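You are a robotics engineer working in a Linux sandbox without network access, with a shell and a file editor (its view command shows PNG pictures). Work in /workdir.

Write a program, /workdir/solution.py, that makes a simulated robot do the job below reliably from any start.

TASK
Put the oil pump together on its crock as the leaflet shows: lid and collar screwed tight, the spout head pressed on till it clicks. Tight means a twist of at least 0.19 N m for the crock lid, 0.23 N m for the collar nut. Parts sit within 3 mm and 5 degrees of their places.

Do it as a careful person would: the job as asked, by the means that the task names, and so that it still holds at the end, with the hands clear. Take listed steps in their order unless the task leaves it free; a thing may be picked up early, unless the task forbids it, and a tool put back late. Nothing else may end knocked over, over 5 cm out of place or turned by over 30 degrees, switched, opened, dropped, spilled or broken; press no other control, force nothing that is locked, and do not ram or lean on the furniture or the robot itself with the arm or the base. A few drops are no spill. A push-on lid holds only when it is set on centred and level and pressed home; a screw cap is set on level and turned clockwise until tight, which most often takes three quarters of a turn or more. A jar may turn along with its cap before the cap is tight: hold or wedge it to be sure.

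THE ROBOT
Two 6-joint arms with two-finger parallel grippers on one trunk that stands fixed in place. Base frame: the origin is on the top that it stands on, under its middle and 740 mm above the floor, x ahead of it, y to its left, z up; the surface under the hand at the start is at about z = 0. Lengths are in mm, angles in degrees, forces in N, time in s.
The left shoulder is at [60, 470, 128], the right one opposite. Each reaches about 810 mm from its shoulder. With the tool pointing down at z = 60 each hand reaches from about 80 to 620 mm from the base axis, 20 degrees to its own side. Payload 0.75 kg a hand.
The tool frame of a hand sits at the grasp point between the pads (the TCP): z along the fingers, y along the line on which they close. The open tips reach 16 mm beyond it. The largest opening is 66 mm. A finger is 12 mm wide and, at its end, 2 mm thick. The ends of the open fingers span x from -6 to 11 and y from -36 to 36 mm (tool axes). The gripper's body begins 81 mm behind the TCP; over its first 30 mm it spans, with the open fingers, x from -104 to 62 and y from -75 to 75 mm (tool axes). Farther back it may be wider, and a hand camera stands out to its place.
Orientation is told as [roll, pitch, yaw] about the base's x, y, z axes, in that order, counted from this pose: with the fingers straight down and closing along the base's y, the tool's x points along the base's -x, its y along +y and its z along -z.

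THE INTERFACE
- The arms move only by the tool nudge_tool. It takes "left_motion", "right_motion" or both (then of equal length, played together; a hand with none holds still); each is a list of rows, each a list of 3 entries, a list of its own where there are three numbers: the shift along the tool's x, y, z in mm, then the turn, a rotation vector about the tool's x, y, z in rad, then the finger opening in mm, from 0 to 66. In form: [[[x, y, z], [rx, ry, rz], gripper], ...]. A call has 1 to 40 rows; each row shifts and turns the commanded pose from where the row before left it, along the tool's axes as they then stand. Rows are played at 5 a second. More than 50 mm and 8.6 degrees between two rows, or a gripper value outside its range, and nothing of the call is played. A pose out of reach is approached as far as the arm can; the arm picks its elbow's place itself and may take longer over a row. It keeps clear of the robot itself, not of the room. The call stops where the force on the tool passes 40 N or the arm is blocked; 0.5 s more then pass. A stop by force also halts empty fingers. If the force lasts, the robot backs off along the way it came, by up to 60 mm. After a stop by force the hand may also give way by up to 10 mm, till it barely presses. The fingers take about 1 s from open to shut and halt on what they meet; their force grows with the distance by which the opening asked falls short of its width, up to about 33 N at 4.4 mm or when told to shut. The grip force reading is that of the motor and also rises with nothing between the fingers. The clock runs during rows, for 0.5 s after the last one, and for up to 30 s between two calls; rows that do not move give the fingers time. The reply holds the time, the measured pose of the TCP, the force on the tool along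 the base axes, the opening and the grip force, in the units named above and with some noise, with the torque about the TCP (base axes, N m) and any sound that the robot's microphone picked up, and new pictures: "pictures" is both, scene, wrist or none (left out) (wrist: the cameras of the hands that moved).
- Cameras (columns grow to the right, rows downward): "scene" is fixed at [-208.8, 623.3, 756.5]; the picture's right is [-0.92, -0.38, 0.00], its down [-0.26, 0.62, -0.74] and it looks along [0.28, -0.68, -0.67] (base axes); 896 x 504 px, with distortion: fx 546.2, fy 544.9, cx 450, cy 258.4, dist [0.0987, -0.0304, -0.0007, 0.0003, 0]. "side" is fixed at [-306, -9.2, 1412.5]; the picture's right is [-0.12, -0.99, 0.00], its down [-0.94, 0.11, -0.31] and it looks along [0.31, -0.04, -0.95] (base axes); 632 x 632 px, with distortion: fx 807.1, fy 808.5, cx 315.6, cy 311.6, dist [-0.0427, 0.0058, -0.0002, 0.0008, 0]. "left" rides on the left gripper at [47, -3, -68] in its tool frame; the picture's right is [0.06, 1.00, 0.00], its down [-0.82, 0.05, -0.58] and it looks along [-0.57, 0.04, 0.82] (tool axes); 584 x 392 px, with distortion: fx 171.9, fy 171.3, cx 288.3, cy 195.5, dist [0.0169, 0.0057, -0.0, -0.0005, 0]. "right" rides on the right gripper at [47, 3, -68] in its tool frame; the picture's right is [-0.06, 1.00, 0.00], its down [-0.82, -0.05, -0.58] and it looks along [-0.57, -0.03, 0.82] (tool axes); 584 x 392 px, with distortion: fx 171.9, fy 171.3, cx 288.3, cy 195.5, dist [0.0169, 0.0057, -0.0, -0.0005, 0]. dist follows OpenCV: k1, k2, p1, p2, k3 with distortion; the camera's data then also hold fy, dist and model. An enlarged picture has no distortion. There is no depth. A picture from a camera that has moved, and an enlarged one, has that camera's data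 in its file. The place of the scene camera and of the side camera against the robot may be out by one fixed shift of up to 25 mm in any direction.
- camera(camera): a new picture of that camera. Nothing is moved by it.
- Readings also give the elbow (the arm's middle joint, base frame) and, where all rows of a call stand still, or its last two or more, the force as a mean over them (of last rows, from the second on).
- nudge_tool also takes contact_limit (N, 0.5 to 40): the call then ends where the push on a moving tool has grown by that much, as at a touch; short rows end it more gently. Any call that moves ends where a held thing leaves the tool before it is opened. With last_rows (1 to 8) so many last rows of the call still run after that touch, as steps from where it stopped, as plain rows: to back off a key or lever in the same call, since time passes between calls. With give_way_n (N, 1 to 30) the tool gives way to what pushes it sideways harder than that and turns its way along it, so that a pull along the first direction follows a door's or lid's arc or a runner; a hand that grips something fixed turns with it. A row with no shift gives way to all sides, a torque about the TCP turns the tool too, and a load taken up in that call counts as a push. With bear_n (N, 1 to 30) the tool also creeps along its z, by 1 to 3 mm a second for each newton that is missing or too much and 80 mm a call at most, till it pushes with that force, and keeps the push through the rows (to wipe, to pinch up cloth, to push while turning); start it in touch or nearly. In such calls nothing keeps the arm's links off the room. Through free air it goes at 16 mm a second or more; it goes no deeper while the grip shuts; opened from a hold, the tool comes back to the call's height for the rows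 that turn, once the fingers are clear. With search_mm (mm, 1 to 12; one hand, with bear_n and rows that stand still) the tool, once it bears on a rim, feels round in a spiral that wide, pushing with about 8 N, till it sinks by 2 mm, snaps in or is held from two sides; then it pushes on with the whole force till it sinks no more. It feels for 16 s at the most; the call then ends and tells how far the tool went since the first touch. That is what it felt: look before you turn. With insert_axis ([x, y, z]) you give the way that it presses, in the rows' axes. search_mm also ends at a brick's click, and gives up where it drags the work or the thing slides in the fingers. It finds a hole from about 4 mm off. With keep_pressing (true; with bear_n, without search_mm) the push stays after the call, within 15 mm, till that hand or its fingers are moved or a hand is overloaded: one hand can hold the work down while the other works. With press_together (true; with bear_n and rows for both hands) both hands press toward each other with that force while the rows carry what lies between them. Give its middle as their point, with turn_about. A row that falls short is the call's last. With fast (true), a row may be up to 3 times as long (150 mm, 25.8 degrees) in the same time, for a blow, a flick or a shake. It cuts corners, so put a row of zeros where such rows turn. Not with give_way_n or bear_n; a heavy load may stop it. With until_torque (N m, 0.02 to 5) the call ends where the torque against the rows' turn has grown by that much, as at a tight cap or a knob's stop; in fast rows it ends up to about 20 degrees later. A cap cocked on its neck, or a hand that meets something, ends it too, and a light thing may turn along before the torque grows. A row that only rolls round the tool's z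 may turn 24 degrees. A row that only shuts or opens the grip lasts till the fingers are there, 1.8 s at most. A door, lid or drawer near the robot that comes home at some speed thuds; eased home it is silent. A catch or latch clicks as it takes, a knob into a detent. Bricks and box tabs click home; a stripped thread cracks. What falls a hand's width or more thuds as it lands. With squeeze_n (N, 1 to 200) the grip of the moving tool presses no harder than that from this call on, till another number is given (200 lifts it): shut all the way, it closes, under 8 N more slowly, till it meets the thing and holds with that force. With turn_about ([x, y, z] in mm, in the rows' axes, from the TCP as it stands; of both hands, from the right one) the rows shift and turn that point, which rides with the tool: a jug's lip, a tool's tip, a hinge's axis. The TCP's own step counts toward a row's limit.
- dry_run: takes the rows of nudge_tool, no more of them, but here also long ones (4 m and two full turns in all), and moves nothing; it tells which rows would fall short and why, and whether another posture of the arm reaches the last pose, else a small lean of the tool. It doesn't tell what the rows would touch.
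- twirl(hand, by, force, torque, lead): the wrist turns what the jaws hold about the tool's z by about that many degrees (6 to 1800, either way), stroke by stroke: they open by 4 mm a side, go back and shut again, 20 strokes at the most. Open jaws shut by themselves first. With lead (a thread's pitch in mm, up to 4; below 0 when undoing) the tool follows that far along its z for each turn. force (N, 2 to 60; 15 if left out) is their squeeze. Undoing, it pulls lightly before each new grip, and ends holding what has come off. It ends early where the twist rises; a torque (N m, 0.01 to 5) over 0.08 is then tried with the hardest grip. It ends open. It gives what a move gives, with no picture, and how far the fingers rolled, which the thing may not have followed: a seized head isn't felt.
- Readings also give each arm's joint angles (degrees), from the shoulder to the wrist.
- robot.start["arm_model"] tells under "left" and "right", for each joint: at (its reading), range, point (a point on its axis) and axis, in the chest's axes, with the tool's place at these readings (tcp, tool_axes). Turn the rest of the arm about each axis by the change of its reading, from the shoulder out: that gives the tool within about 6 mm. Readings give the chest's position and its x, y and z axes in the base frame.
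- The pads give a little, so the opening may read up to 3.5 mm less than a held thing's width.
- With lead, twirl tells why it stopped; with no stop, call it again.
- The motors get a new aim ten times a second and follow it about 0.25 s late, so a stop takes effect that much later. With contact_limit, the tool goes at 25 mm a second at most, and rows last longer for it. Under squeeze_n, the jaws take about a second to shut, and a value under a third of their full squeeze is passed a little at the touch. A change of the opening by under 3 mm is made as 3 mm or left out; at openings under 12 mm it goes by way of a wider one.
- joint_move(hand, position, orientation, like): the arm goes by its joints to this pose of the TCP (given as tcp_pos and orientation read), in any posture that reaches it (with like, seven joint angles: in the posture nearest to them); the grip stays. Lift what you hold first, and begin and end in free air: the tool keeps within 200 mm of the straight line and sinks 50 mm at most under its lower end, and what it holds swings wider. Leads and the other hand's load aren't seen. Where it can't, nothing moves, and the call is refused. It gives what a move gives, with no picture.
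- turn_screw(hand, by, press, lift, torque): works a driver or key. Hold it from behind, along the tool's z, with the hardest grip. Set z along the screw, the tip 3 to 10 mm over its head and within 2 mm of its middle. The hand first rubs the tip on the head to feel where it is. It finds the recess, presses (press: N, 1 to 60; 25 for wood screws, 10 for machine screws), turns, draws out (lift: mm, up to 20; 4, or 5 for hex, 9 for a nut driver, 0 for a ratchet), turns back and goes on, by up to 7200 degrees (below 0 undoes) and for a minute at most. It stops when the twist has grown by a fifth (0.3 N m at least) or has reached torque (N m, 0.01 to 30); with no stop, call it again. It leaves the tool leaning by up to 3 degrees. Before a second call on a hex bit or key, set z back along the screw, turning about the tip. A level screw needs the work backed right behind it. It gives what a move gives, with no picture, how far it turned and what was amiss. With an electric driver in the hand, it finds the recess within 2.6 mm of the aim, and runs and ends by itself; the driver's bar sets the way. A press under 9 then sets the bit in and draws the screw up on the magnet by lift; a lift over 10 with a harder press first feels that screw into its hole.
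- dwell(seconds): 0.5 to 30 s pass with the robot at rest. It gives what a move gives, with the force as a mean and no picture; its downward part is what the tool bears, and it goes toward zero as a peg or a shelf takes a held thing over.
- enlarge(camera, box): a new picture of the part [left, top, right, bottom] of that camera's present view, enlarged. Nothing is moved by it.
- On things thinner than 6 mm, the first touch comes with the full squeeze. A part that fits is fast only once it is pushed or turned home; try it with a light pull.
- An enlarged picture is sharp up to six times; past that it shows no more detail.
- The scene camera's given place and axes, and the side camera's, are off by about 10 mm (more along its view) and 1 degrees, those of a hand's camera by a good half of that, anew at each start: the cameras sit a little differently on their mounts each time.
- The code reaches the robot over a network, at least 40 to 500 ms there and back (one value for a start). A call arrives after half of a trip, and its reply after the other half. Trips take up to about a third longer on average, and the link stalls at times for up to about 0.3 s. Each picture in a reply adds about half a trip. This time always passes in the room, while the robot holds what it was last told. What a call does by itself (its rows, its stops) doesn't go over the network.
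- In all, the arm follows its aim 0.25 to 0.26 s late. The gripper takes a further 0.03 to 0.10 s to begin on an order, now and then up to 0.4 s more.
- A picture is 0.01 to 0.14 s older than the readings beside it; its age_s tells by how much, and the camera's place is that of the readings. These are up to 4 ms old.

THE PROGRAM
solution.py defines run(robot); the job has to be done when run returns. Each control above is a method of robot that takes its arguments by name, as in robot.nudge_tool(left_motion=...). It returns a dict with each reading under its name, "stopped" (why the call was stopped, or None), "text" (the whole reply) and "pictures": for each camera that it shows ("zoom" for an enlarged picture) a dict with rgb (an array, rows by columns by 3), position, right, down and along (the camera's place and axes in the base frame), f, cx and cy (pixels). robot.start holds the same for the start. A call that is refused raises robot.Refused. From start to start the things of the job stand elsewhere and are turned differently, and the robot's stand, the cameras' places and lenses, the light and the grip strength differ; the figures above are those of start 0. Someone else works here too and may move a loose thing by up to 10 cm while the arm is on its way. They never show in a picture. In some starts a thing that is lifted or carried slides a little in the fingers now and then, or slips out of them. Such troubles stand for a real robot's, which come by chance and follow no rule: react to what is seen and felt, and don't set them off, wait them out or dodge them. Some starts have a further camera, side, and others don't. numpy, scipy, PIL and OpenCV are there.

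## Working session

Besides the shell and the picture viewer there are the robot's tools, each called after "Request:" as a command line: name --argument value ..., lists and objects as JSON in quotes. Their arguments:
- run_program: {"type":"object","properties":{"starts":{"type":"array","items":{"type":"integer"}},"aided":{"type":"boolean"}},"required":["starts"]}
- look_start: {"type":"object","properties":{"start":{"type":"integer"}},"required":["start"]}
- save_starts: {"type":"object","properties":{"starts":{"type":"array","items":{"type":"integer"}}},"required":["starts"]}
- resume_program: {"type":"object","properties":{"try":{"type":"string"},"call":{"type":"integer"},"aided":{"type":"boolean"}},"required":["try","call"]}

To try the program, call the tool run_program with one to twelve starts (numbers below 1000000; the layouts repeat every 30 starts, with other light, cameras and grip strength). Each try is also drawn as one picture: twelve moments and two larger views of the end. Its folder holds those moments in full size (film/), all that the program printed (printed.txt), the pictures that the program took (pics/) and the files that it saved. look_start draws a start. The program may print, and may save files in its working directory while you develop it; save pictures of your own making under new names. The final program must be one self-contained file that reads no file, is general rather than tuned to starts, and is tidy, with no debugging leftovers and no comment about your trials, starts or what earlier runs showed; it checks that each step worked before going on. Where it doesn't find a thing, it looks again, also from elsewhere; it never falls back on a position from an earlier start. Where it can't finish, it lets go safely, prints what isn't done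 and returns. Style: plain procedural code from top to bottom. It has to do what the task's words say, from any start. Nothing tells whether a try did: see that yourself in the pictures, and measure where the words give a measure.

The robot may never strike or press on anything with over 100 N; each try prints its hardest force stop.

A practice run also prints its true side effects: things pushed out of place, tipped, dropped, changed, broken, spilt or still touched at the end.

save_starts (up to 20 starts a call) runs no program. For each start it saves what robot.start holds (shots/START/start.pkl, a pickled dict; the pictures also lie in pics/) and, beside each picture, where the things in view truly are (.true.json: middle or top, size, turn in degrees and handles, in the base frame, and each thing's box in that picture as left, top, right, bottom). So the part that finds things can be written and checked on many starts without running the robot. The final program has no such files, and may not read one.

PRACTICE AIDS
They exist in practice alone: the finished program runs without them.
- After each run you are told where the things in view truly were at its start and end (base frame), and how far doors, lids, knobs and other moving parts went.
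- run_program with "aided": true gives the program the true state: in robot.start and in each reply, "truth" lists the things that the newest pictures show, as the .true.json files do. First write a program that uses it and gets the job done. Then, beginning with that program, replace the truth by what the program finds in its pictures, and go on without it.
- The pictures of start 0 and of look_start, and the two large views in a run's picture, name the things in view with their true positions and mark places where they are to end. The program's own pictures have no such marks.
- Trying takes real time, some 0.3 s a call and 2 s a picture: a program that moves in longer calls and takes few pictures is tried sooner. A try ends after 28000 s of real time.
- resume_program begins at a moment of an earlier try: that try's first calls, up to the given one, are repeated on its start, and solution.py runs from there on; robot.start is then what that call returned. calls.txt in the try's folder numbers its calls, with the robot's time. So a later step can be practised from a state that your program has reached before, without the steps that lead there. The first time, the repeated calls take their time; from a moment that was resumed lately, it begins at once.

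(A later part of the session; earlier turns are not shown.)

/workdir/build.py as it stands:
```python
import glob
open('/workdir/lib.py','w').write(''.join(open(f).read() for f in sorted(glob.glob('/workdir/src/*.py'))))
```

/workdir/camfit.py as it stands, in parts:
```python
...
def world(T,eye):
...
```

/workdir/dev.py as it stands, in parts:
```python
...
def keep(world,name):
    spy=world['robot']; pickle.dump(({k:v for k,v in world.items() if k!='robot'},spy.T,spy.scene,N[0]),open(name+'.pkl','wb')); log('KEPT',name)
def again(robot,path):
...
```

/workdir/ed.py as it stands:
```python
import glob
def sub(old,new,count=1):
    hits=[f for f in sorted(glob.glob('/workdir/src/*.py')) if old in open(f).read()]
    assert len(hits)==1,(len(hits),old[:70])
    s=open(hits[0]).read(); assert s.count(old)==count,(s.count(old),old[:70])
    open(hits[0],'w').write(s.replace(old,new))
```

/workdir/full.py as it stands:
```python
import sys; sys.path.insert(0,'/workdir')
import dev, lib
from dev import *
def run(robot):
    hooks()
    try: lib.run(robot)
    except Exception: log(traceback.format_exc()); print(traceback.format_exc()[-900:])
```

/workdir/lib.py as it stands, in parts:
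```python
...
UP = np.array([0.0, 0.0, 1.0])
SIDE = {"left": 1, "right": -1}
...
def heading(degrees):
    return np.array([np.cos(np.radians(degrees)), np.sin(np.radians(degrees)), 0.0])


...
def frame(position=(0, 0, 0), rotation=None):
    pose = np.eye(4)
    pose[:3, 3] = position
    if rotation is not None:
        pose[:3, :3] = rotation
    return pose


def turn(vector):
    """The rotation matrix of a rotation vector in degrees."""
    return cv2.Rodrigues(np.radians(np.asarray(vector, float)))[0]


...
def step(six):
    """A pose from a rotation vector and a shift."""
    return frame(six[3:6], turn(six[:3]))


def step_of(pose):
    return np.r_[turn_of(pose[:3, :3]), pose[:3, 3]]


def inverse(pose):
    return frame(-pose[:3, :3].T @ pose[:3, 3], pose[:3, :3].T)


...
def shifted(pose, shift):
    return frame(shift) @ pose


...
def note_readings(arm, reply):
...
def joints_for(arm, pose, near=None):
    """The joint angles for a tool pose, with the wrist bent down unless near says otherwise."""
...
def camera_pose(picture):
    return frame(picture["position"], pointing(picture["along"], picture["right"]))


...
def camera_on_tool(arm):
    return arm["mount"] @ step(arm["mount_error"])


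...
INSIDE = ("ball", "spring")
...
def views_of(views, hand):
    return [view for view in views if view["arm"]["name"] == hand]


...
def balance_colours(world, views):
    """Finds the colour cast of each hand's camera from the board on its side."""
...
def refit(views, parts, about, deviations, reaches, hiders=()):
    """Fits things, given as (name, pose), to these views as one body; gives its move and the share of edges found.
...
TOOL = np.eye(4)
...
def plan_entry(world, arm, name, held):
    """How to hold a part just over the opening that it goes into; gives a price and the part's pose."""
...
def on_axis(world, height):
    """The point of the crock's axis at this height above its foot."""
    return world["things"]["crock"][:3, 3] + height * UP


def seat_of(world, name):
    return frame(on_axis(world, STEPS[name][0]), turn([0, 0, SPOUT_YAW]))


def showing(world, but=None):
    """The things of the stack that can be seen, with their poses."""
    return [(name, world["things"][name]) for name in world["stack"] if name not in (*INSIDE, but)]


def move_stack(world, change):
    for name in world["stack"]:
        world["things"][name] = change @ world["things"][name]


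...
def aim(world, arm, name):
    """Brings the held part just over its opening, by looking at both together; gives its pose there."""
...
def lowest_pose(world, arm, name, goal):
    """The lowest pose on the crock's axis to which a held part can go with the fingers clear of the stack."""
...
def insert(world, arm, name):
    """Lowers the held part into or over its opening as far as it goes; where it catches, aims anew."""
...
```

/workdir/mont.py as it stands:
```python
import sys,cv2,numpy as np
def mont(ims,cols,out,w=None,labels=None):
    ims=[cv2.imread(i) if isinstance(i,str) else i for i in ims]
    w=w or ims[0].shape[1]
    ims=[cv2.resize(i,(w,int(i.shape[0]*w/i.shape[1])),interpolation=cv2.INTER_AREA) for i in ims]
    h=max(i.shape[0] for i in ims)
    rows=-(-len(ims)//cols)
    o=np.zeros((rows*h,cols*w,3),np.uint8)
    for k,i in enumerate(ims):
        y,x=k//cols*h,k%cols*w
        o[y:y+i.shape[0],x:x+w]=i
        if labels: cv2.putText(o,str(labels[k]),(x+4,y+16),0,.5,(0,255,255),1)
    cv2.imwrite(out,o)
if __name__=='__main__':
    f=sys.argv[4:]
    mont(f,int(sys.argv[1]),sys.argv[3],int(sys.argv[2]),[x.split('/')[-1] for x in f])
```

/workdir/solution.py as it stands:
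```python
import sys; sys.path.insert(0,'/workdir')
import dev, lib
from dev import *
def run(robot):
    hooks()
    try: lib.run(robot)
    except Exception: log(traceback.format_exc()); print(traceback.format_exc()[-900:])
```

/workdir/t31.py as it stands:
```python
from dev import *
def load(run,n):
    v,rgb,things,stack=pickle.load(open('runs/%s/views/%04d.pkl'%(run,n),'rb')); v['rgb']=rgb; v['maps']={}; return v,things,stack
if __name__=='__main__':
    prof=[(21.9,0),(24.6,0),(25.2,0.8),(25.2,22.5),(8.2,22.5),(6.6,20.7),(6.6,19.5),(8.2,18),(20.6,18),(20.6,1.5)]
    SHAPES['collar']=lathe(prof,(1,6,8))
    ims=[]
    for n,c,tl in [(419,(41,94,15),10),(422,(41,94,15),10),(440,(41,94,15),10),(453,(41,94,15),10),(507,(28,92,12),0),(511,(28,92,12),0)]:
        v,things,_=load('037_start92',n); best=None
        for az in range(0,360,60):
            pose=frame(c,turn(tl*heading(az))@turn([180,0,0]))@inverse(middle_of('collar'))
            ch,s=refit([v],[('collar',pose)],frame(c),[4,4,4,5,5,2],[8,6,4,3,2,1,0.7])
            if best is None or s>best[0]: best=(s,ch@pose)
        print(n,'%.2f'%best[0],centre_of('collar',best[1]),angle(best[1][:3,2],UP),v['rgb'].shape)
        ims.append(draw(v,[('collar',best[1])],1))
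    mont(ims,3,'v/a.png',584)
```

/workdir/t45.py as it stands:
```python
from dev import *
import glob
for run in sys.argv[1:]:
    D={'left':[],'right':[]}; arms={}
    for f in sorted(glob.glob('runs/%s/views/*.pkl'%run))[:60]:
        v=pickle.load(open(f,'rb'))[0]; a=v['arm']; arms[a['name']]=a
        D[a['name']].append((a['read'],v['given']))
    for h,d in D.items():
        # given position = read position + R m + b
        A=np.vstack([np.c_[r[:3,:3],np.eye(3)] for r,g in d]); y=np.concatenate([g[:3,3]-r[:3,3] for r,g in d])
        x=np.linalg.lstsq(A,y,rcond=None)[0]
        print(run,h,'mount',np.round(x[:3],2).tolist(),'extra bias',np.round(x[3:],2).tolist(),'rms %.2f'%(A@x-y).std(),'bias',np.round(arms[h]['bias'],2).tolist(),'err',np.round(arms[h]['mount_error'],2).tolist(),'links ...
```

```bash
cd /workdir && for d in runs/041_start185 runs/043_start185 shots/185; do cut -c1-260 $d/pics/000_left.json; echo; cut -c1-260 $d/pics/000_right.json; echo; cat $d/pics/003_zoom.json 2>/dev/null; echo; done; python - <<'EOF'
import pickle,glob,numpy as np,sys
sys.path.insert(0,'/workdir')
from lib import *
np.set_printoptions(suppress=True,precision=2)
for f in sorted(glob.glob('shots/*/start.pkl'),key=lambda f:int(f.split('/')[1])):
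    s=pickle.load(open(f,'rb')); out=f.split('/')[1]
    for h in SIDE:
        R=Rotation.from_euler('xyz',s[h+'_orientation'],degrees=True).as_matrix()@turn([0,180,0])
        out+='  %s'%(R.T@(np.array(s['pictures'][h]['position'])-s[h+'_tcp_pos']))
    print(out)
EOF
```

```text
{"position": [273.0, 151.3, 311.4], "right": [-0.056, 0.9983, 0.0132], "down": [0.8222, 0.0386, 0.5679], "along": [0.5664, 0.0427, -0.823], "f": 171.9, "cx": 288.3, "cy": 195.5, "fy": 171.3, "dist": [0.0169, 0.0057, -0.0, -0.0005, 0], "model": "radial", "age_s

{"position": [282.5, -127.3, 313.7], "right": [0.0564, 0.9984, -0.0124], "down": [0.8227, -0.0394, 0.567], "along": [0.5656, -0.0421, -0.8236], "f": 171.9, "cx": 288.3, "cy": 195.5, "fy": 171.3, "dist": [0.0169, 0.0057, -0.0, -0.0005, 0], "model": "radial", "a

{"position": [220.2, 210.5, 368.9], "right": [0.6577, 0.7532, -0.0002], "down": [0.6156, -0.5374, 0.5764], "along": [0.4341, -0.3792, -0.8172], "f": 298.4, "cx": 285.6, "cy": 331.0, "age_s": 0.096}
{"position": [273.0, 151.3, 311.4], "right": [-0.056, 0.9983, 0.0132], "down": [0.8222, 0.0386, 0.5679], "along": [0.5664, 0.0427, -0.823], "f": 171.9, "cx": 288.3, "cy": 195.5, "fy": 171.3, "dist": [0.0169, 0.0057, -0.0, -0.0005, 0], "model": "radial", "age_s

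{"position": [282.5, -127.3, 313.7], "right": [0.0564, 0.9984, -0.0124], "down": [0.8227, -0.0394, 0.567], "along": [0.5656, -0.0421, -0.8236], "f": 171.9, "cx": 288.3, "cy": 195.5, "fy": 171.3, "dist": [0.0169, 0.0057, -0.0, -0.0005, 0], "model": "radial", "a

{"position": [220.6, 211.1, 368.0], "right": [0.6552, 0.7555, -0.0003], "down": [0.6172, -0.535, 0.5768], "along": [0.4356, -0.3781, -0.8169], "f": 298.4, "cx": 285.6, "cy": 331.0, "age_s": 0.096}
{"position": [273.0, 151.3, 311.4], "right": [-0.056, 0.9983, 0.0132], "down": [0.8222, 0.0386, 0.5679], "along": [0.5664, 0.0427, -0.823], "f": 171.9, "cx": 288.3, "cy": 195.5, "fy": 171.3, "dist": [0.0169, 0.0057, -0.0, -0.0005, 0], "model": "radial", "age_s

{"position": [282.5, -127.3, 313.7], "right": [0.0564, 0.9984, -0.0124], "down": [0.8227, -0.0394, 0.567], "along": [0.5656, -0.0421, -0.8236], "f": 171.9, "cx": 288.3, "cy": 195.5, "fy": 171.3, "dist": [0.0169, 0.0057, -0.0, -0.0005, 0], "model": "radial", "a


0  [ 46.92  -3.3  -68.48]  [ 46.37   2.58 -67.98]
1  [ 48.    -2.89 -68.35]  [ 47.88   2.52 -67.82]
2  [ 46.68  -2.39 -68.44]  [ 46.88   3.35 -68.23]
3  [ 46.81  -3.55 -68.26]  [ 46.4    2.55 -68.04]
4  [ 47.08  -2.17 -68.63]  [ 47.57   3.64 -67.83]
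5  [ 47.19  -1.99 -68.63]  [ 49.29   3.25 -67.23]
6  [ 47.49  -2.05 -68.42]  [ 47.89   3.05 -68.13]
7  [ 48.49  -2.85 -67.92]  [ 47.4    2.19 -68.14]
8  [ 47.39  -2.43 -68.62]  [ 47.85   2.75 -67.99]
9  [ 47.78  -2.81 -68.73]  [ 47.96   2.4  -68.11]
10  [ 46.51  -2.92 -68.56]  [ 45.58   3.32 -66.57]
11  [ 46.3   -2.48 -68.46]  [ 46.48   3.63 -68.15]
12  [ 46.16  -3.   -68.52]  [ 46.18   3.11 -68.14]
13  [ 47.7   -3.51 -68.55]  [ 47.26   1.8  -67.8 ]
14  [ 47.41  -2.48 -68.85]  [ 47.74   2.49 -67.96]
15  [ 46.9   -2.3  -68.55]  [ 47.48   3.43 -68.23]
16  [ 46.49  -3.34 -68.54]  [ 46.18   2.43 -67.93]
17  [ 46.98  -2.31 -68.53]  [ 47.48   3.25 -68.12]
18  [ 47.29  -2.33 -68.52]  [ 48.28   3.24 -67.93]
19  [ 46.7   -3.82 -68.56]  [ 46.29   2.53 -68.23]
180  [ 46.41  -2.7  -68.86]  [ 46.45   3.98 -67.97]
185  [ 44.86  -3.15 -65.75]  [ 46.1    2.63 -68.16]
```

```bash
cd /workdir && python t45.py $(ls runs | grep "^03[5679]_\|^040") 2>&1 | cut -c1-170 | awk '{print}' | sed 's/links.*//' | sort -t'[' -k2 | awk 'NR<=8 || 0' ; python t45.py $(ls runs | grep "^03[5679]_\|^040") > v/mounts.txt; python - <<'EOF'
import re,numpy as np
np.set_printoptions(suppress=True,precision=2,linewidth=200)
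M=[];E=[];B=[]
for l in open('/workdir/v/mounts.txt'):
    g=[eval('['+x+']') for x in re.findall(r'\[([^\]]*,[^\]]*)\]',l)]
    M.append(g[0]);B.append(np.add(g[1],[0,0,0]));E.append(g[3])
M=np.array(M);E=np.array(E);B=np.array(B); M[:,1]=abs(M[:,1])
print(len(M),M.mean(0),M.std(0),'err mean',E.mean(0),'std',E.std(0),'min',E.min(0),'max',E.max(0)); print(B.mean(0),B.std(0))
EOF
```

```text
040_start152 left mount [46.92, -2.82, -68.83] extra bias [-0.21, -0.14, -0.85] rms 0.26 bias [-0.6, -0.76, -0.46] err [-0.59, 0.26, -0.02, 0.41, 5.21, 4.41] 
035_start44 left mount [46.92, -2.83, -68.76] extra bias [-0.14, 0.18, -0.61] rms 0.17 bias [0.07, -0.58, -0.34] err [-0.01, -0.3, -0.17, 2.22, 2.81, -4.39] 
036_start61 left mount [46.93, -2.81, -68.62] extra bias [-0.48, -0.1, -0.41] rms 0.16 bias [-0.5, -0.74, -0.36] err [0.04, -0.64, 0.44, -0.02, -5.86, -4.08] 
039_start150 right mount [46.93, 2.79, -68.76] extra bias [-0.47, -0.27, -0.52] rms 0.17 bias [-0.34, -1.05, 0.15] err [-0.22, 0.11, 0.11, 3.63, 2.55, -3.5] 
035_start44 right mount [46.95, 2.85, -68.56] extra bias [-0.03, -0.14, -0.04] rms 0.17 bias [0.65, -0.46, 0.43] err [0.11, -0.49, -0.09, 2.45, 5.74, -6.32] 
037_start76 left mount [46.96, -2.71, -68.51] extra bias [-0.49, -0.27, -0.3] rms 0.18 bias [-0.9, 0.06, -0.26] err [-0.15, 0.26, 0.06, 9.61, -3.58, -1.14] 
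035_start42 left mount [46.96, -2.78, -68.83] extra bias [-0.46, 0.01, -0.67] rms 0.14 bias [-1.12, 0.14, -0.34] err [0.01, -0.64, 0.12, -2.67, -2.07, -1.86] 
039_start151 right mount [46.96, 2.9, -68.83] extra bias [0.03, -0.09, -0.65] rms 0.15 bias [-0.62, 0.3, 0.08] err [0.34, -0.14, 0.04, -3.02, -1.55, 6.0] 
116 [ 47.05   2.81 -68.52] [0.12 0.04 0.24] err mean [-0.26 -0.04 -0.    0.39 -0.28 -0.3 ] std [0.32 0.35 0.34 3.37 3.46 5.89] min [ -1.09  -0.72  -0.83  -7.26 -11.75 -11.98] max [ 0.45  0.95  0.96  9.61  7.02 14.18]
[-0.18 -0.02 -0.41] [0.21 0.17 0.27]
```

```bash
cd /workdir && cat > e1.py <<'EOF'
from ed import sub
sub('''    camera = camera_pose(picture)
    arm["mount"] = frame([47.2, -2.85 * SIDE[hand], -68.1], arm["read"][:3, :3].T @ camera[:3, :3])
    arm["bias"] = arm["read"][:3, 3] - (camera @ inverse(arm["mount"]))[:3, 3]
    note_readings(arm, start)
    return arm
''','''    arm["mount"] = inverse(arm["read"]) @ camera_pose(picture)
    return arm
''')
sub('''        view["width"] = arm["width"]
    return view
''','''        view["width"], view["read"] = arm["width"], arm["read"]
    return view
''')
sub('''def calibrate(world, views):
''','''def remove_bias(arm, views):
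    """Parts the fixed error of the tool's position readings from the camera's given place on the tool."""
    matrix = np.vstack([np.c_[view["read"][:3, :3], -np.eye(3)] for view in views] + [0.3 * np.eye(6)[3:]])
    gaps = np.concatenate([(view["given"] - view["read"])[:3, 3] for view in views] + [np.zeros(3)])
    arm["mount"][:3, 3], bias = np.linalg.lstsq(matrix, gaps, rcond=None)[0].reshape(2, 3)
    arm["bias"], arm["read"] = arm["bias"] + bias, shifted(arm["read"], -bias)
    for view in views:
        view["joints"] = joints_for(arm, view["given"] @ inverse(arm["mount"]), view["joints"])


def calibrate(world, views):
''')
sub('''        arm["offsets"] = np.zeros(6)
    fingers =''','''        arm["offsets"] = np.zeros(6)
        remove_bias(arm, views_of(views, arm["name"]))
    fingers =''')
EOF
python e1.py && python build.py && cat > t46.py <<'EOF'
from dev import *
import glob
def recal(run):
    V=[]; arms={}
    for f in sorted(glob.glob('runs/%s/views/*.pkl'%run))[:22]:
        v,rgb,_,_=pickle.load(open(f,'rb')); v['rgb']=rgb; v['maps']={}; a=v['arm']
        v['read']=shifted(a['read'],a['bias'])
        if a['name'] not in arms: arms[a['name']]=a
        v['arm']=arms[a['name']]; V.append(v)
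    for a in arms.values(): a['bias']=np.zeros(3)
    w={'arms':arms,'things':{},'stack':['crock'],'last seen':{}}; calibrate(w,V); balance_colours(w,V); return w,V
if __name__=='__main__':
  for run in sys.argv[1:]:
    old={}
    for f in sorted(glob.glob('runs/%s/views/*.pkl'%run))[22:60]:
        a=pickle.load(open(f,'rb'))[0]['arm']; old[a['name']]=a
    w,V=recal(run)
    for h,a in w['arms'].items():
        o=old[h]; print(run,h,'mount',np.round(a['mount'][:3,3],2).tolist(),'bias',np.round(a['bias'],2).tolist(),'err',np.round(a['mount_error'],2).tolist(),'cam change',np.round(step_of(inverse(camera_on_tool(o))@camera_on_tool(a)),2).tolist(),'slack',np.round(np.std([v['slack'] for v in views_of(V,h)],0),2).tolist(),flush=True)
EOF
python t46.py 043_start185 043_start180 043_start215 036_start69 037_start76
```

```text
043_start185 left mount [45.11, -2.64, -65.5] bias [-0.47, 0.55, -0.17] err [-0.19, -0.07, -0.38, -5.99, -1.64, -17.63] cam change [0.01, 0.68, -0.8, -2.73, -1.62, 6.49] slack [0.04, 0.07, 0.07, 0.15, 0.08, 0.08]
043_start185 right mount [47.03, 2.72, -68.42] bias [-0.83, 0.09, 0.39] err [-0.52, 0.13, 0.34, 0.83, 3.96, 5.09] cam change [-0.01, -0.01, -0.0, 0.01, -0.01, -0.0] slack [0.04, 0.06, 0.1, 0.12, 0.1, 0.06]
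043_start180 left mount [46.93, -2.76, -68.51] bias [-0.68, -0.19, -0.0] err [-0.42, 0.21, 0.28, -1.31, 0.73, -9.05] cam change [-0.01, 0.02, 0.0, -0.04, -0.02, -0.0] slack [0.04, 0.07, 0.09, 0.09, 0.1, 0.06]
043_start180 right mount [47.02, 2.83, -68.79] bias [-0.59, -0.68, 0.84] err [-0.17, 0.41, -0.72, 4.52, 1.58, 1.21] cam change [0.0, 0.02, 0.0, -0.04, 0.0, 0.0] slack [0.04, 0.07, 0.05, 0.17, 0.11, 0.05]
043_start215 left mount [47.01, -2.88, -68.39] bias [0.27, 0.37, -0.05] err [-0.69, 0.29, -0.01, 2.11, -5.41, -1.36] cam change [-0.01, 0.01, -0.0, -0.02, -0.02, 0.0] slack [0.04, 0.07, 0.06, 0.12, 0.08, 0.07]
043_start215 right mount [47.0, 2.7, -68.86] bias [-0.02, 0.66, 0.71] err [-0.43, 0.11, 0.1, -1.73, 2.49, -2.71] cam change [0.01, -0.01, -0.0, 0.02, 0.01, -0.0] slack [0.03, 0.06, 0.07, 0.1, 0.06, 0.05]
036_start69 left mount [47.15, -2.87, -68.59] bias [0.59, -0.01, 0.1] err [-1.08, -0.57, -0.55, 1.93, -4.43, -10.87] cam change [0.0, 0.0, -0.01, -0.0, 0.01, -0.01] slack [0.06, 0.07, 0.07, 0.14, 0.12, 0.06]
036_start69 right mount [47.01, 2.72, -68.67] bias [0.7, 0.52, 0.61] err [0.08, -0.03, 0.82, 4.01, -0.41, -9.0] cam change [-0.0, -0.02, 0.0, 0.03, -0.01, 0.01] slack [0.03, 0.05, 0.05, 0.11, 0.09, 0.04]
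037_start76 left mount [46.89, -2.7, -68.47] bias [-0.4, 0.3, 0.01] err [-0.16, 0.27, 0.06, 9.46, -4.06, -1.03] cam change [-0.01, 0.01, 0.01, -0.02, -0.01, -0.01] slack [0.05, 0.06, 0.05, 0.13, 0.1, 0.04]
037_start76 right mount [47.06, 2.74, -68.33] bias [-0.71, -0.21, 0.25] err [-0.57, -0.71, -0.23, -2.06, -2.13, 6.13] cam change [0.01, 0.0, -0.0, -0.01, 0.01, 0.0] slack [0.04, 0.04, 0.04, 0.13, 0.11, 0.04]
```

```bash
cd /workdir && grep -c "caught" runs/03[5-7]_*/printed.txt runs/04*/printed.txt | grep -v ":0"; grep -h "caught" runs/03[5-7]_*/printed.txt runs/04*/printed.txt | sort | uniq -c; cat > t47.py <<'EOF'
from dev import *
import glob,copy
rng=np.random.default_rng(int(sys.argv[1]))
for run in sys.argv[2:]:
    raw=[pickle.load(open(f,'rb')) for f in sorted(glob.glob('runs/%s/views/*.pkl'%run))[:22]]
    old={}
    for f in sorted(glob.glob('runs/%s/views/*.pkl'%run))[22:60]:
        a=pickle.load(open(f,'rb'))[0]['arm']; old[a['name']]=a
    V=[]; arms={}; tot={h:np.r_[rng.normal(0,.6,3),rng.choice([-1,1],3)*[9,9,19]] for h in SIDE}
    for v,rgb,_,_ in copy.deepcopy(raw):
        v['rgb']=rgb; v['maps']={}; a=v['arm']; h=a['name']; v['read']=shifted(a['read'],a['bias'])
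        e=step(old[h]['mount_error'])@inverse(step(tot[h]))
        if h not in arms: arms[h]=a; a['mount']=a['mount']@e
        v['given']=v['given']@e; v['arm']=arms[h]; V.append(v)
    for a in arms.values(): a['bias']=np.zeros(3)
    w={'arms':arms,'things':{},'stack':['crock'],'last seen':{}}
    try: calibrate(w,V)
    except Mishap as m: print(m)
    for h,a in arms.items(): print(run,h,tot[h],'cam change',np.round(step_of(inverse(camera_on_tool(old[h]))@camera_on_tool(a)),2).tolist(),'offs',np.round(a['offsets']-old[h]['offsets'],1).tolist(),flush=True)
EOF
(python t47.py 1 036_start60 036_start61 036_start62 036_start63 036_start64 036_start67 > v/o1.txt &  python t47.py 2 037_start74 037_start75 037_start76 037_start78 037_start79 037_start90 > v/o2.txt; wait); cat v/o1.txt v/o2.txt | grep -v support
```

```text
runs/035_start44/printed.txt:1
runs/035_start45/printed.txt:1
runs/037_start104/printed.txt:1
runs/041_start185/printed.txt:6
      7 The collar caught on its way in; aiming again.
      1 The lid caught on its way in; aiming again.
      1 The spout caught on its way in; aiming again.
036_start60 left [  0.2   0.5   0.2   9.    9.  -19. ] cam change [-0.02, 0.0, -0.0, -0.01, -0.04, 0.01] offs [-0.0, 0.0, -0.1, 0.0, 0.1, -0.0]
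036_start60 right [ 0.3 -0.3  0.3 -9.   9.  19. ] cam change [-0.02, -0.0, -0.0, 0.0, -0.02, -0.01] offs [0.0, 0.0, -0.2, 0.0, 0.1, 0.0]
036_start61 left [  0.2   0.    0.3   9.   -9.  -19. ] cam change [-0.0, -0.04, 0.0, 0.07, -0.0, 0.02] offs [0.0, 0.0, -0.1, -0.0, 0.1, 0.0]
036_start61 right [ -0.3   0.4   0.    9.   -9.  -19. ] cam change [-0.02, -0.01, 0.0, 0.02, -0.02, 0.0] offs [-0.0, 0.0, -0.0, 0.0, 0.0, -0.0]
036_start62 left [ -0.5  -0.2   0.   -9.   -9.  -19. ] cam change [0.02, 0.01, -0.0, -0.02, 0.02, 0.0] offs [-0.0, -0.0, -0.0, 0.0, 0.0, -0.0]
036_start62 right [ 0.6 -1.6 -1.1 -9.  -9.  19. ] cam change [-0.06, 0.12, 0.02, -0.23, -0.08, -0.04] offs [0.0, 0.0, -0.1, -0.1, 0.1, 0.1]
036_start63 left [ -0.3   0.1   0.1  -9.   -9.  -19. ] cam change [0.02, -0.03, -0.0, 0.06, 0.02, 0.01] offs [0.2, 0.1, -0.2, 0.0, -0.0, 0.1]
036_start63 right [ -0.2   1.2   0.4   9.   -9.  -19. ] cam change [-0.01, -0.12, -0.01, 0.22, -0.02, 0.0] offs [0.2, 0.2, -0.3, 0.1, 0.1, 0.1]
036_start64 left [-0.3 -1.   0.1 -9.   9.  19. ] cam change [-0.02, 0.05, -0.0, -0.09, -0.03, -0.01] offs [-0.0, 0.0, -0.1, 0.0, 0.1, -0.0]
036_start64 right [-0.4 -0.  -0.6  9.   9.  19. ] cam change [-0.0, 0.01, 0.0, -0.02, -0.0, -0.01] offs [0.0, 0.0, -0.0, 0.0, 0.0, 0.0]
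036_start67 left [  0.1   0.   -0.3   9.    9.  -19. ] cam change [-0.01, -0.02, 0.0, 0.04, -0.01, 0.01] offs [0.0, 0.0, -0.1, -0.0, 0.1, 0.0]
036_start67 right [  0.2  -0.5   0.4   9.   -9.  -19. ] cam change [0.01, 0.08, -0.0, -0.15, 0.01, 0.0] offs [0.0, 0.0, -0.1, -0.0, 0.1, 0.1]
037_start74 left [  0.1  -0.3  -0.2  -9.   -9.  -19. ] cam change [0.0, -0.02, 0.0, 0.04, 0.0, 0.01] offs [0.0, 0.0, -0.1, -0.0, 0.0, 0.0]
037_start74 right [  0.7  -0.2   0.5   9.    9.  -19. ] cam change [-0.05, 0.05, -0.01, -0.1, -0.08, -0.01] offs [0.0, 0.0, -0.1, -0.0, 0.1, 0.0]
037_start75 left [-0.3  0.6 -0.2  9.  -9.  19. ] cam change [-0.0, -0.03, 0.0, 0.05, 0.0, -0.01] offs [-0.0, 0.0, 0.0, -0.0, -0.0, 0.0]
037_start75 right [ 0.3 -0.1  0.3  9.   9.  19. ] cam change [-0.01, 0.03, -0.01, -0.06, -0.01, -0.01] offs [0.0, -0.0, -0.1, -0.0, 0.1, 0.0]
037_start76 left [ 0.1 -0.5  0.5  9.   9.  19. ] cam change [-0.03, 0.08, -0.0, -0.15, -0.05, 0.01] offs [-0.0, 0.0, -0.1, 0.0, 0.1, -0.1]
037_start76 right [  0.2  -0.6   0.5   9.   -9.  -19. ] cam change [-0.02, -0.0, -0.0, 0.0, -0.03, 0.01] offs [-0.0, 0.0, -0.1, 0.0, 0.1, 0.0]
037_start78 left [ -1.   -1.   -0.9   9.   -9.  -19. ] cam change [0.01, 0.07, 0.02, -0.11, 0.02, 0.01] offs [-0.0, 0.0, -0.1, 0.0, 0.0, -0.0]
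037_start78 right [  0.6   0.4   0.1   9.   -9.  -19. ] cam change [-0.03, -0.0, 0.0, 0.01, -0.04, 0.01] offs [0.0, 0.0, -0.1, 0.0, 0.1, 0.0]
037_start79 left [ -0.1   0.5  -0.7  -9.   -9.  -19. ] cam change [-0.02, -0.04, -0.0, 0.06, -0.03, 0.01] offs [0.0, 0.0, -0.0, -0.0, -0.0, 0.0]
037_start79 right [ 1.1 -0.5 -0.6  9.  -9.  19. ] cam change [-0.08, 0.03, 0.0, -0.05, -0.1, -0.01] offs [-0.0, 0.1, -0.1, 0.0, 0.1, -0.0]
037_start90 left [ 0.6 -0.1  0.8 -9.  -9.  19. ] cam change [-0.04, 0.07, -0.0, -0.12, -0.04, -0.04] offs [-0.1, 0.0, -0.1, 0.0, 0.0, -0.1]
037_start90 right [ 0.6 -0.9  0.1 -9.  -9.  19. ] cam change [-0.04, 0.04, 0.0, -0.08, -0.05, -0.02] offs [0.0, 0.0, -0.1, -0.0, 0.1, 0.0]
```

```bash
cd /workdir && cat > t48.py <<'EOF'
from dev import *
from t31 import load
import re,glob
rng=np.random.default_rng(0); res={}
for run in sys.argv[1:]:
    tx=open(f'runs/{run}/trace.txt').read(); seen={}
    for n,parts,s in re.findall(r'\[(\d+)\]   fit (crock[a-z+]*) \[[^\]]*\] ([\d.]+)',tx): seen.setdefault(int(n),[]).append((parts,float(s)))
    done=set()
    for n in seen:
        v,things,stack=load(run,n)
        if v['width']<60: continue
        parts,s0=max(seen[n],key=lambda e:e[1]); names=parts.split('+')
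        if parts in done or names[-1]=='spout' or names!=[k for k in stack if k not in INSIDE]: continue
        done.add(parts); w={'things':things,'stack':names}
        for k in names[1:]: things[k]=seat_of(w,k)
        P=showing(w); c,s=refit([v],P,P[0][1],[.01]*3+[12,12,2],[6,4,2,1]); P=[(k,c@p) for k,p in P]
        for r in (5,10,15,20,30):
            for _ in range(3):
                d=r*heading(rng.uniform(0,360))+rng.normal(0,1.2)*UP; Q=[(k,shifted(p,d)) for k,p in P]
                c,s1=refit([v],Q,Q[0][1],[.01]*3+[12,12,2],[12,10,8,6,4,2,1]); e=np.linalg.norm((c@Q[0][1]-P[0][1])[:3,3])
                res.setdefault((parts,r),[]).append((e,s1,s))
for k in sorted(res):
    a=np.array(res[k]); bad=a[a[:,0]>1.5]; print(k,len(a),'true %.2f..%.2f'%(a[:,2].min(),a[:,2].max()),'wrong',len(bad),'accepted wrong',[(round(e,1),round(s,2)) for e,s,_ in bad if s>.44])
EOF
(python t48.py 036_start60 036_start61 036_start62 036_start69 037_start109 > v/o1.txt &  python t48.py 037_start74 037_start75 037_start76 037_start78 043_start215 > v/o2.txt; wait); cat v/o1.txt; echo; cat v/o2.txt
```

```text
('crock', 5) 15 true 0.61..0.72 wrong 0 accepted wrong []
('crock', 10) 15 true 0.61..0.72 wrong 2 accepted wrong []
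('crock', 15) 15 true 0.61..0.72 wrong 13 accepted wrong []
('crock', 20) 15 true 0.61..0.72 wrong 14 accepted wrong []
('crock', 30) 15 true 0.61..0.72 wrong 15 accepted wrong []
('crock+lid', 5) 15 true 0.74..0.83 wrong 0 accepted wrong []
('crock+lid', 10) 15 true 0.74..0.83 wrong 0 accepted wrong []
('crock+lid', 15) 15 true 0.74..0.83 wrong 3 accepted wrong [(6.7, 0.5)]
('crock+lid', 20) 15 true 0.74..0.83 wrong 11 accepted wrong []
('crock+lid', 30) 15 true 0.74..0.83 wrong 15 accepted wrong []
('crock+lid+barrel', 5) 15 true 0.70..0.81 wrong 0 accepted wrong []
('crock+lid+barrel', 10) 15 true 0.70..0.81 wrong 1 accepted wrong []
('crock+lid+barrel', 15) 15 true 0.70..0.81 wrong 3 accepted wrong []
('crock+lid+barrel', 20) 15 true 0.70..0.81 wrong 7 accepted wrong []
('crock+lid+barrel', 30) 15 true 0.70..0.81 wrong 15 accepted wrong []
('crock+lid+barrel+rod', 5) 15 true 0.72..0.79 wrong 0 accepted wrong []
('crock+lid+barrel+rod', 10) 15 true 0.72..0.79 wrong 0 accepted wrong []
('crock+lid+barrel+rod', 15) 15 true 0.72..0.79 wrong 0 accepted wrong []
('crock+lid+barrel+rod', 20) 15 true 0.72..0.79 wrong 10 accepted wrong []
('crock+lid+barrel+rod', 30) 15 true 0.72..0.79 wrong 15 accepted wrong []
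('crock+lid+barrel+rod+collar', 5) 15 true 0.59..0.63 wrong 0 accepted wrong []
('crock+lid+barrel+rod+collar', 10) 15 true 0.59..0.63 wrong 0 accepted wrong []
('crock+lid+barrel+rod+collar', 15) 15 true 0.59..0.63 wrong 3 accepted wrong []
('crock+lid+barrel+rod+collar', 20) 15 true 0.59..0.63 wrong 13 accepted wrong []
('crock+lid+barrel+rod+collar', 30) 15 true 0.59..0.63 wrong 15 accepted wrong []

('crock', 5) 15 true 0.66..0.74 wrong 0 accepted wrong []
('crock', 10) 15 true 0.66..0.74 wrong 0 accepted wrong []
('crock', 15) 15 true 0.66..0.74 wrong 9 accepted wrong []
('crock', 20) 15 true 0.66..0.74 wrong 14 accepted wrong []
('crock', 30) 15 true 0.66..0.74 wrong 15 accepted wrong []
('crock+lid', 5) 15 true 0.78..0.83 wrong 0 accepted wrong []
('crock+lid', 10) 15 true 0.78..0.83 wrong 0 accepted wrong []
('crock+lid', 15) 15 true 0.78..0.83 wrong 1 accepted wrong []
('crock+lid', 20) 15 true 0.78..0.83 wrong 10 accepted wrong []
('crock+lid', 30) 15 true 0.78..0.83 wrong 15 accepted wrong []
('crock+lid+barrel', 5) 15 true 0.73..0.84 wrong 0 accepted wrong []
('crock+lid+barrel', 10) 15 true 0.73..0.84 wrong 0 accepted wrong []
('crock+lid+barrel', 15) 15 true 0.73..0.84 wrong 1 accepted wrong []
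('crock+lid+barrel', 20) 15 true 0.73..0.84 wrong 7 accepted wrong []
('crock+lid+barrel', 30) 15 true 0.73..0.84 wrong 15 accepted wrong []
('crock+lid+barrel+rod', 5) 15 true 0.70..0.77 wrong 0 accepted wrong []
('crock+lid+barrel+rod', 10) 15 true 0.70..0.77 wrong 0 accepted wrong []
('crock+lid+barrel+rod', 15) 15 true 0.70..0.77 wrong 1 accepted wrong []
('crock+lid+barrel+rod', 20) 15 true 0.70..0.77 wrong 12 accepted wrong []
('crock+lid+barrel+rod', 30) 15 true 0.70..0.77 wrong 15 accepted wrong []
('crock+lid+barrel+rod+collar', 5) 15 true 0.55..0.64 wrong 1 accepted wrong [(5.2, 0.53)]
('crock+lid+barrel+rod+collar', 10) 15 true 0.55..0.64 wrong 3 accepted wrong [(3.4, 0.56), (2.2, 0.59), (8.8, 0.47)]
('crock+lid+barrel+rod+collar', 15) 15 true 0.55..0.64 wrong 5 accepted wrong [(2.8, 0.57), (4.7, 0.52)]
('crock+lid+barrel+rod+collar', 20) 15 true 0.55..0.64 wrong 15 accepted wrong []
('crock+lid+barrel+rod+collar', 30) 15 true 0.55..0.64 wrong 15 accepted wrong []
```

```bash
cd /workdir && cat > e1.py <<'EOF'
from ed import sub
sub('''    fits = [refit([view], [*showing(world), *topping], world["things"]["crock"], [0.01] * 3 + [reaches[0]] * 2 + [2],
                  reaches, hiders) for topping in toppings]
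    change, support = max(fits, key=lambda fit: fit[1])
    if support > 0.48:
''','''    fits = []
    for shift in [TOOL] + [frame(0.8 * reaches[0] * heading(degrees)) for degrees in range(0, 360, 90)]:
        for topping in toppings:
            parts = [(name, shift @ pose) for name, pose in [*showing(world), *topping]]
            change, support = refit([view], parts, parts[0][1], [0.01] * 3 + [reaches[0]] * 2 + [2], reaches, hiders)
            fits.append((change @ shift, support))
        change, support = max(fits, key=lambda fit: fit[1])
        if support > 0.62:
            break
    if support > 0.48:
''')
sub('''        move_stack(world, frame((guess[:3, 3] - on_axis(world, 0)) * [1, 1, 0]))
''','''        move_stack(world, frame(np.r_[guess[:2, 3], 1] - on_axis(world, 0)))
''')
sub('''    price, goal = plan_entry(world, arm, name, load["held"])
''','''    things.update({part: seat_of(world, part) for part in world["stack"][1:]})
    price, goal = plan_entry(world, arm, name, load["held"])
''')
sub('''    for aside in ((0, 0), (0, 0), (1.2, 0), (-1.2, 0), (0, 1.2), (0, -1.2)):
        goal = shifted(aim(world, arm, name), [*aside, 0])
        lowest, held = lowest_pose(world, arm, name, goal), arm["load"]["held"]
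''','''    for aside in [np.zeros(3)] * 2 + [1.2 * heading(degrees) for degrees in (0, 180, 90, 270)]:
        goal = shifted(aim(world, arm, name), aside)
        lowest, held = shifted(lowest_pose(world, arm, name, goal), aside), arm["load"]["held"]
''')
EOF
python e1.py && python build.py && sed -i "s/if k!='robot'},spy.T/if k!='robot'},spy.T/" dev.py && cp full.py solution.py
```

```text
(no output)
```

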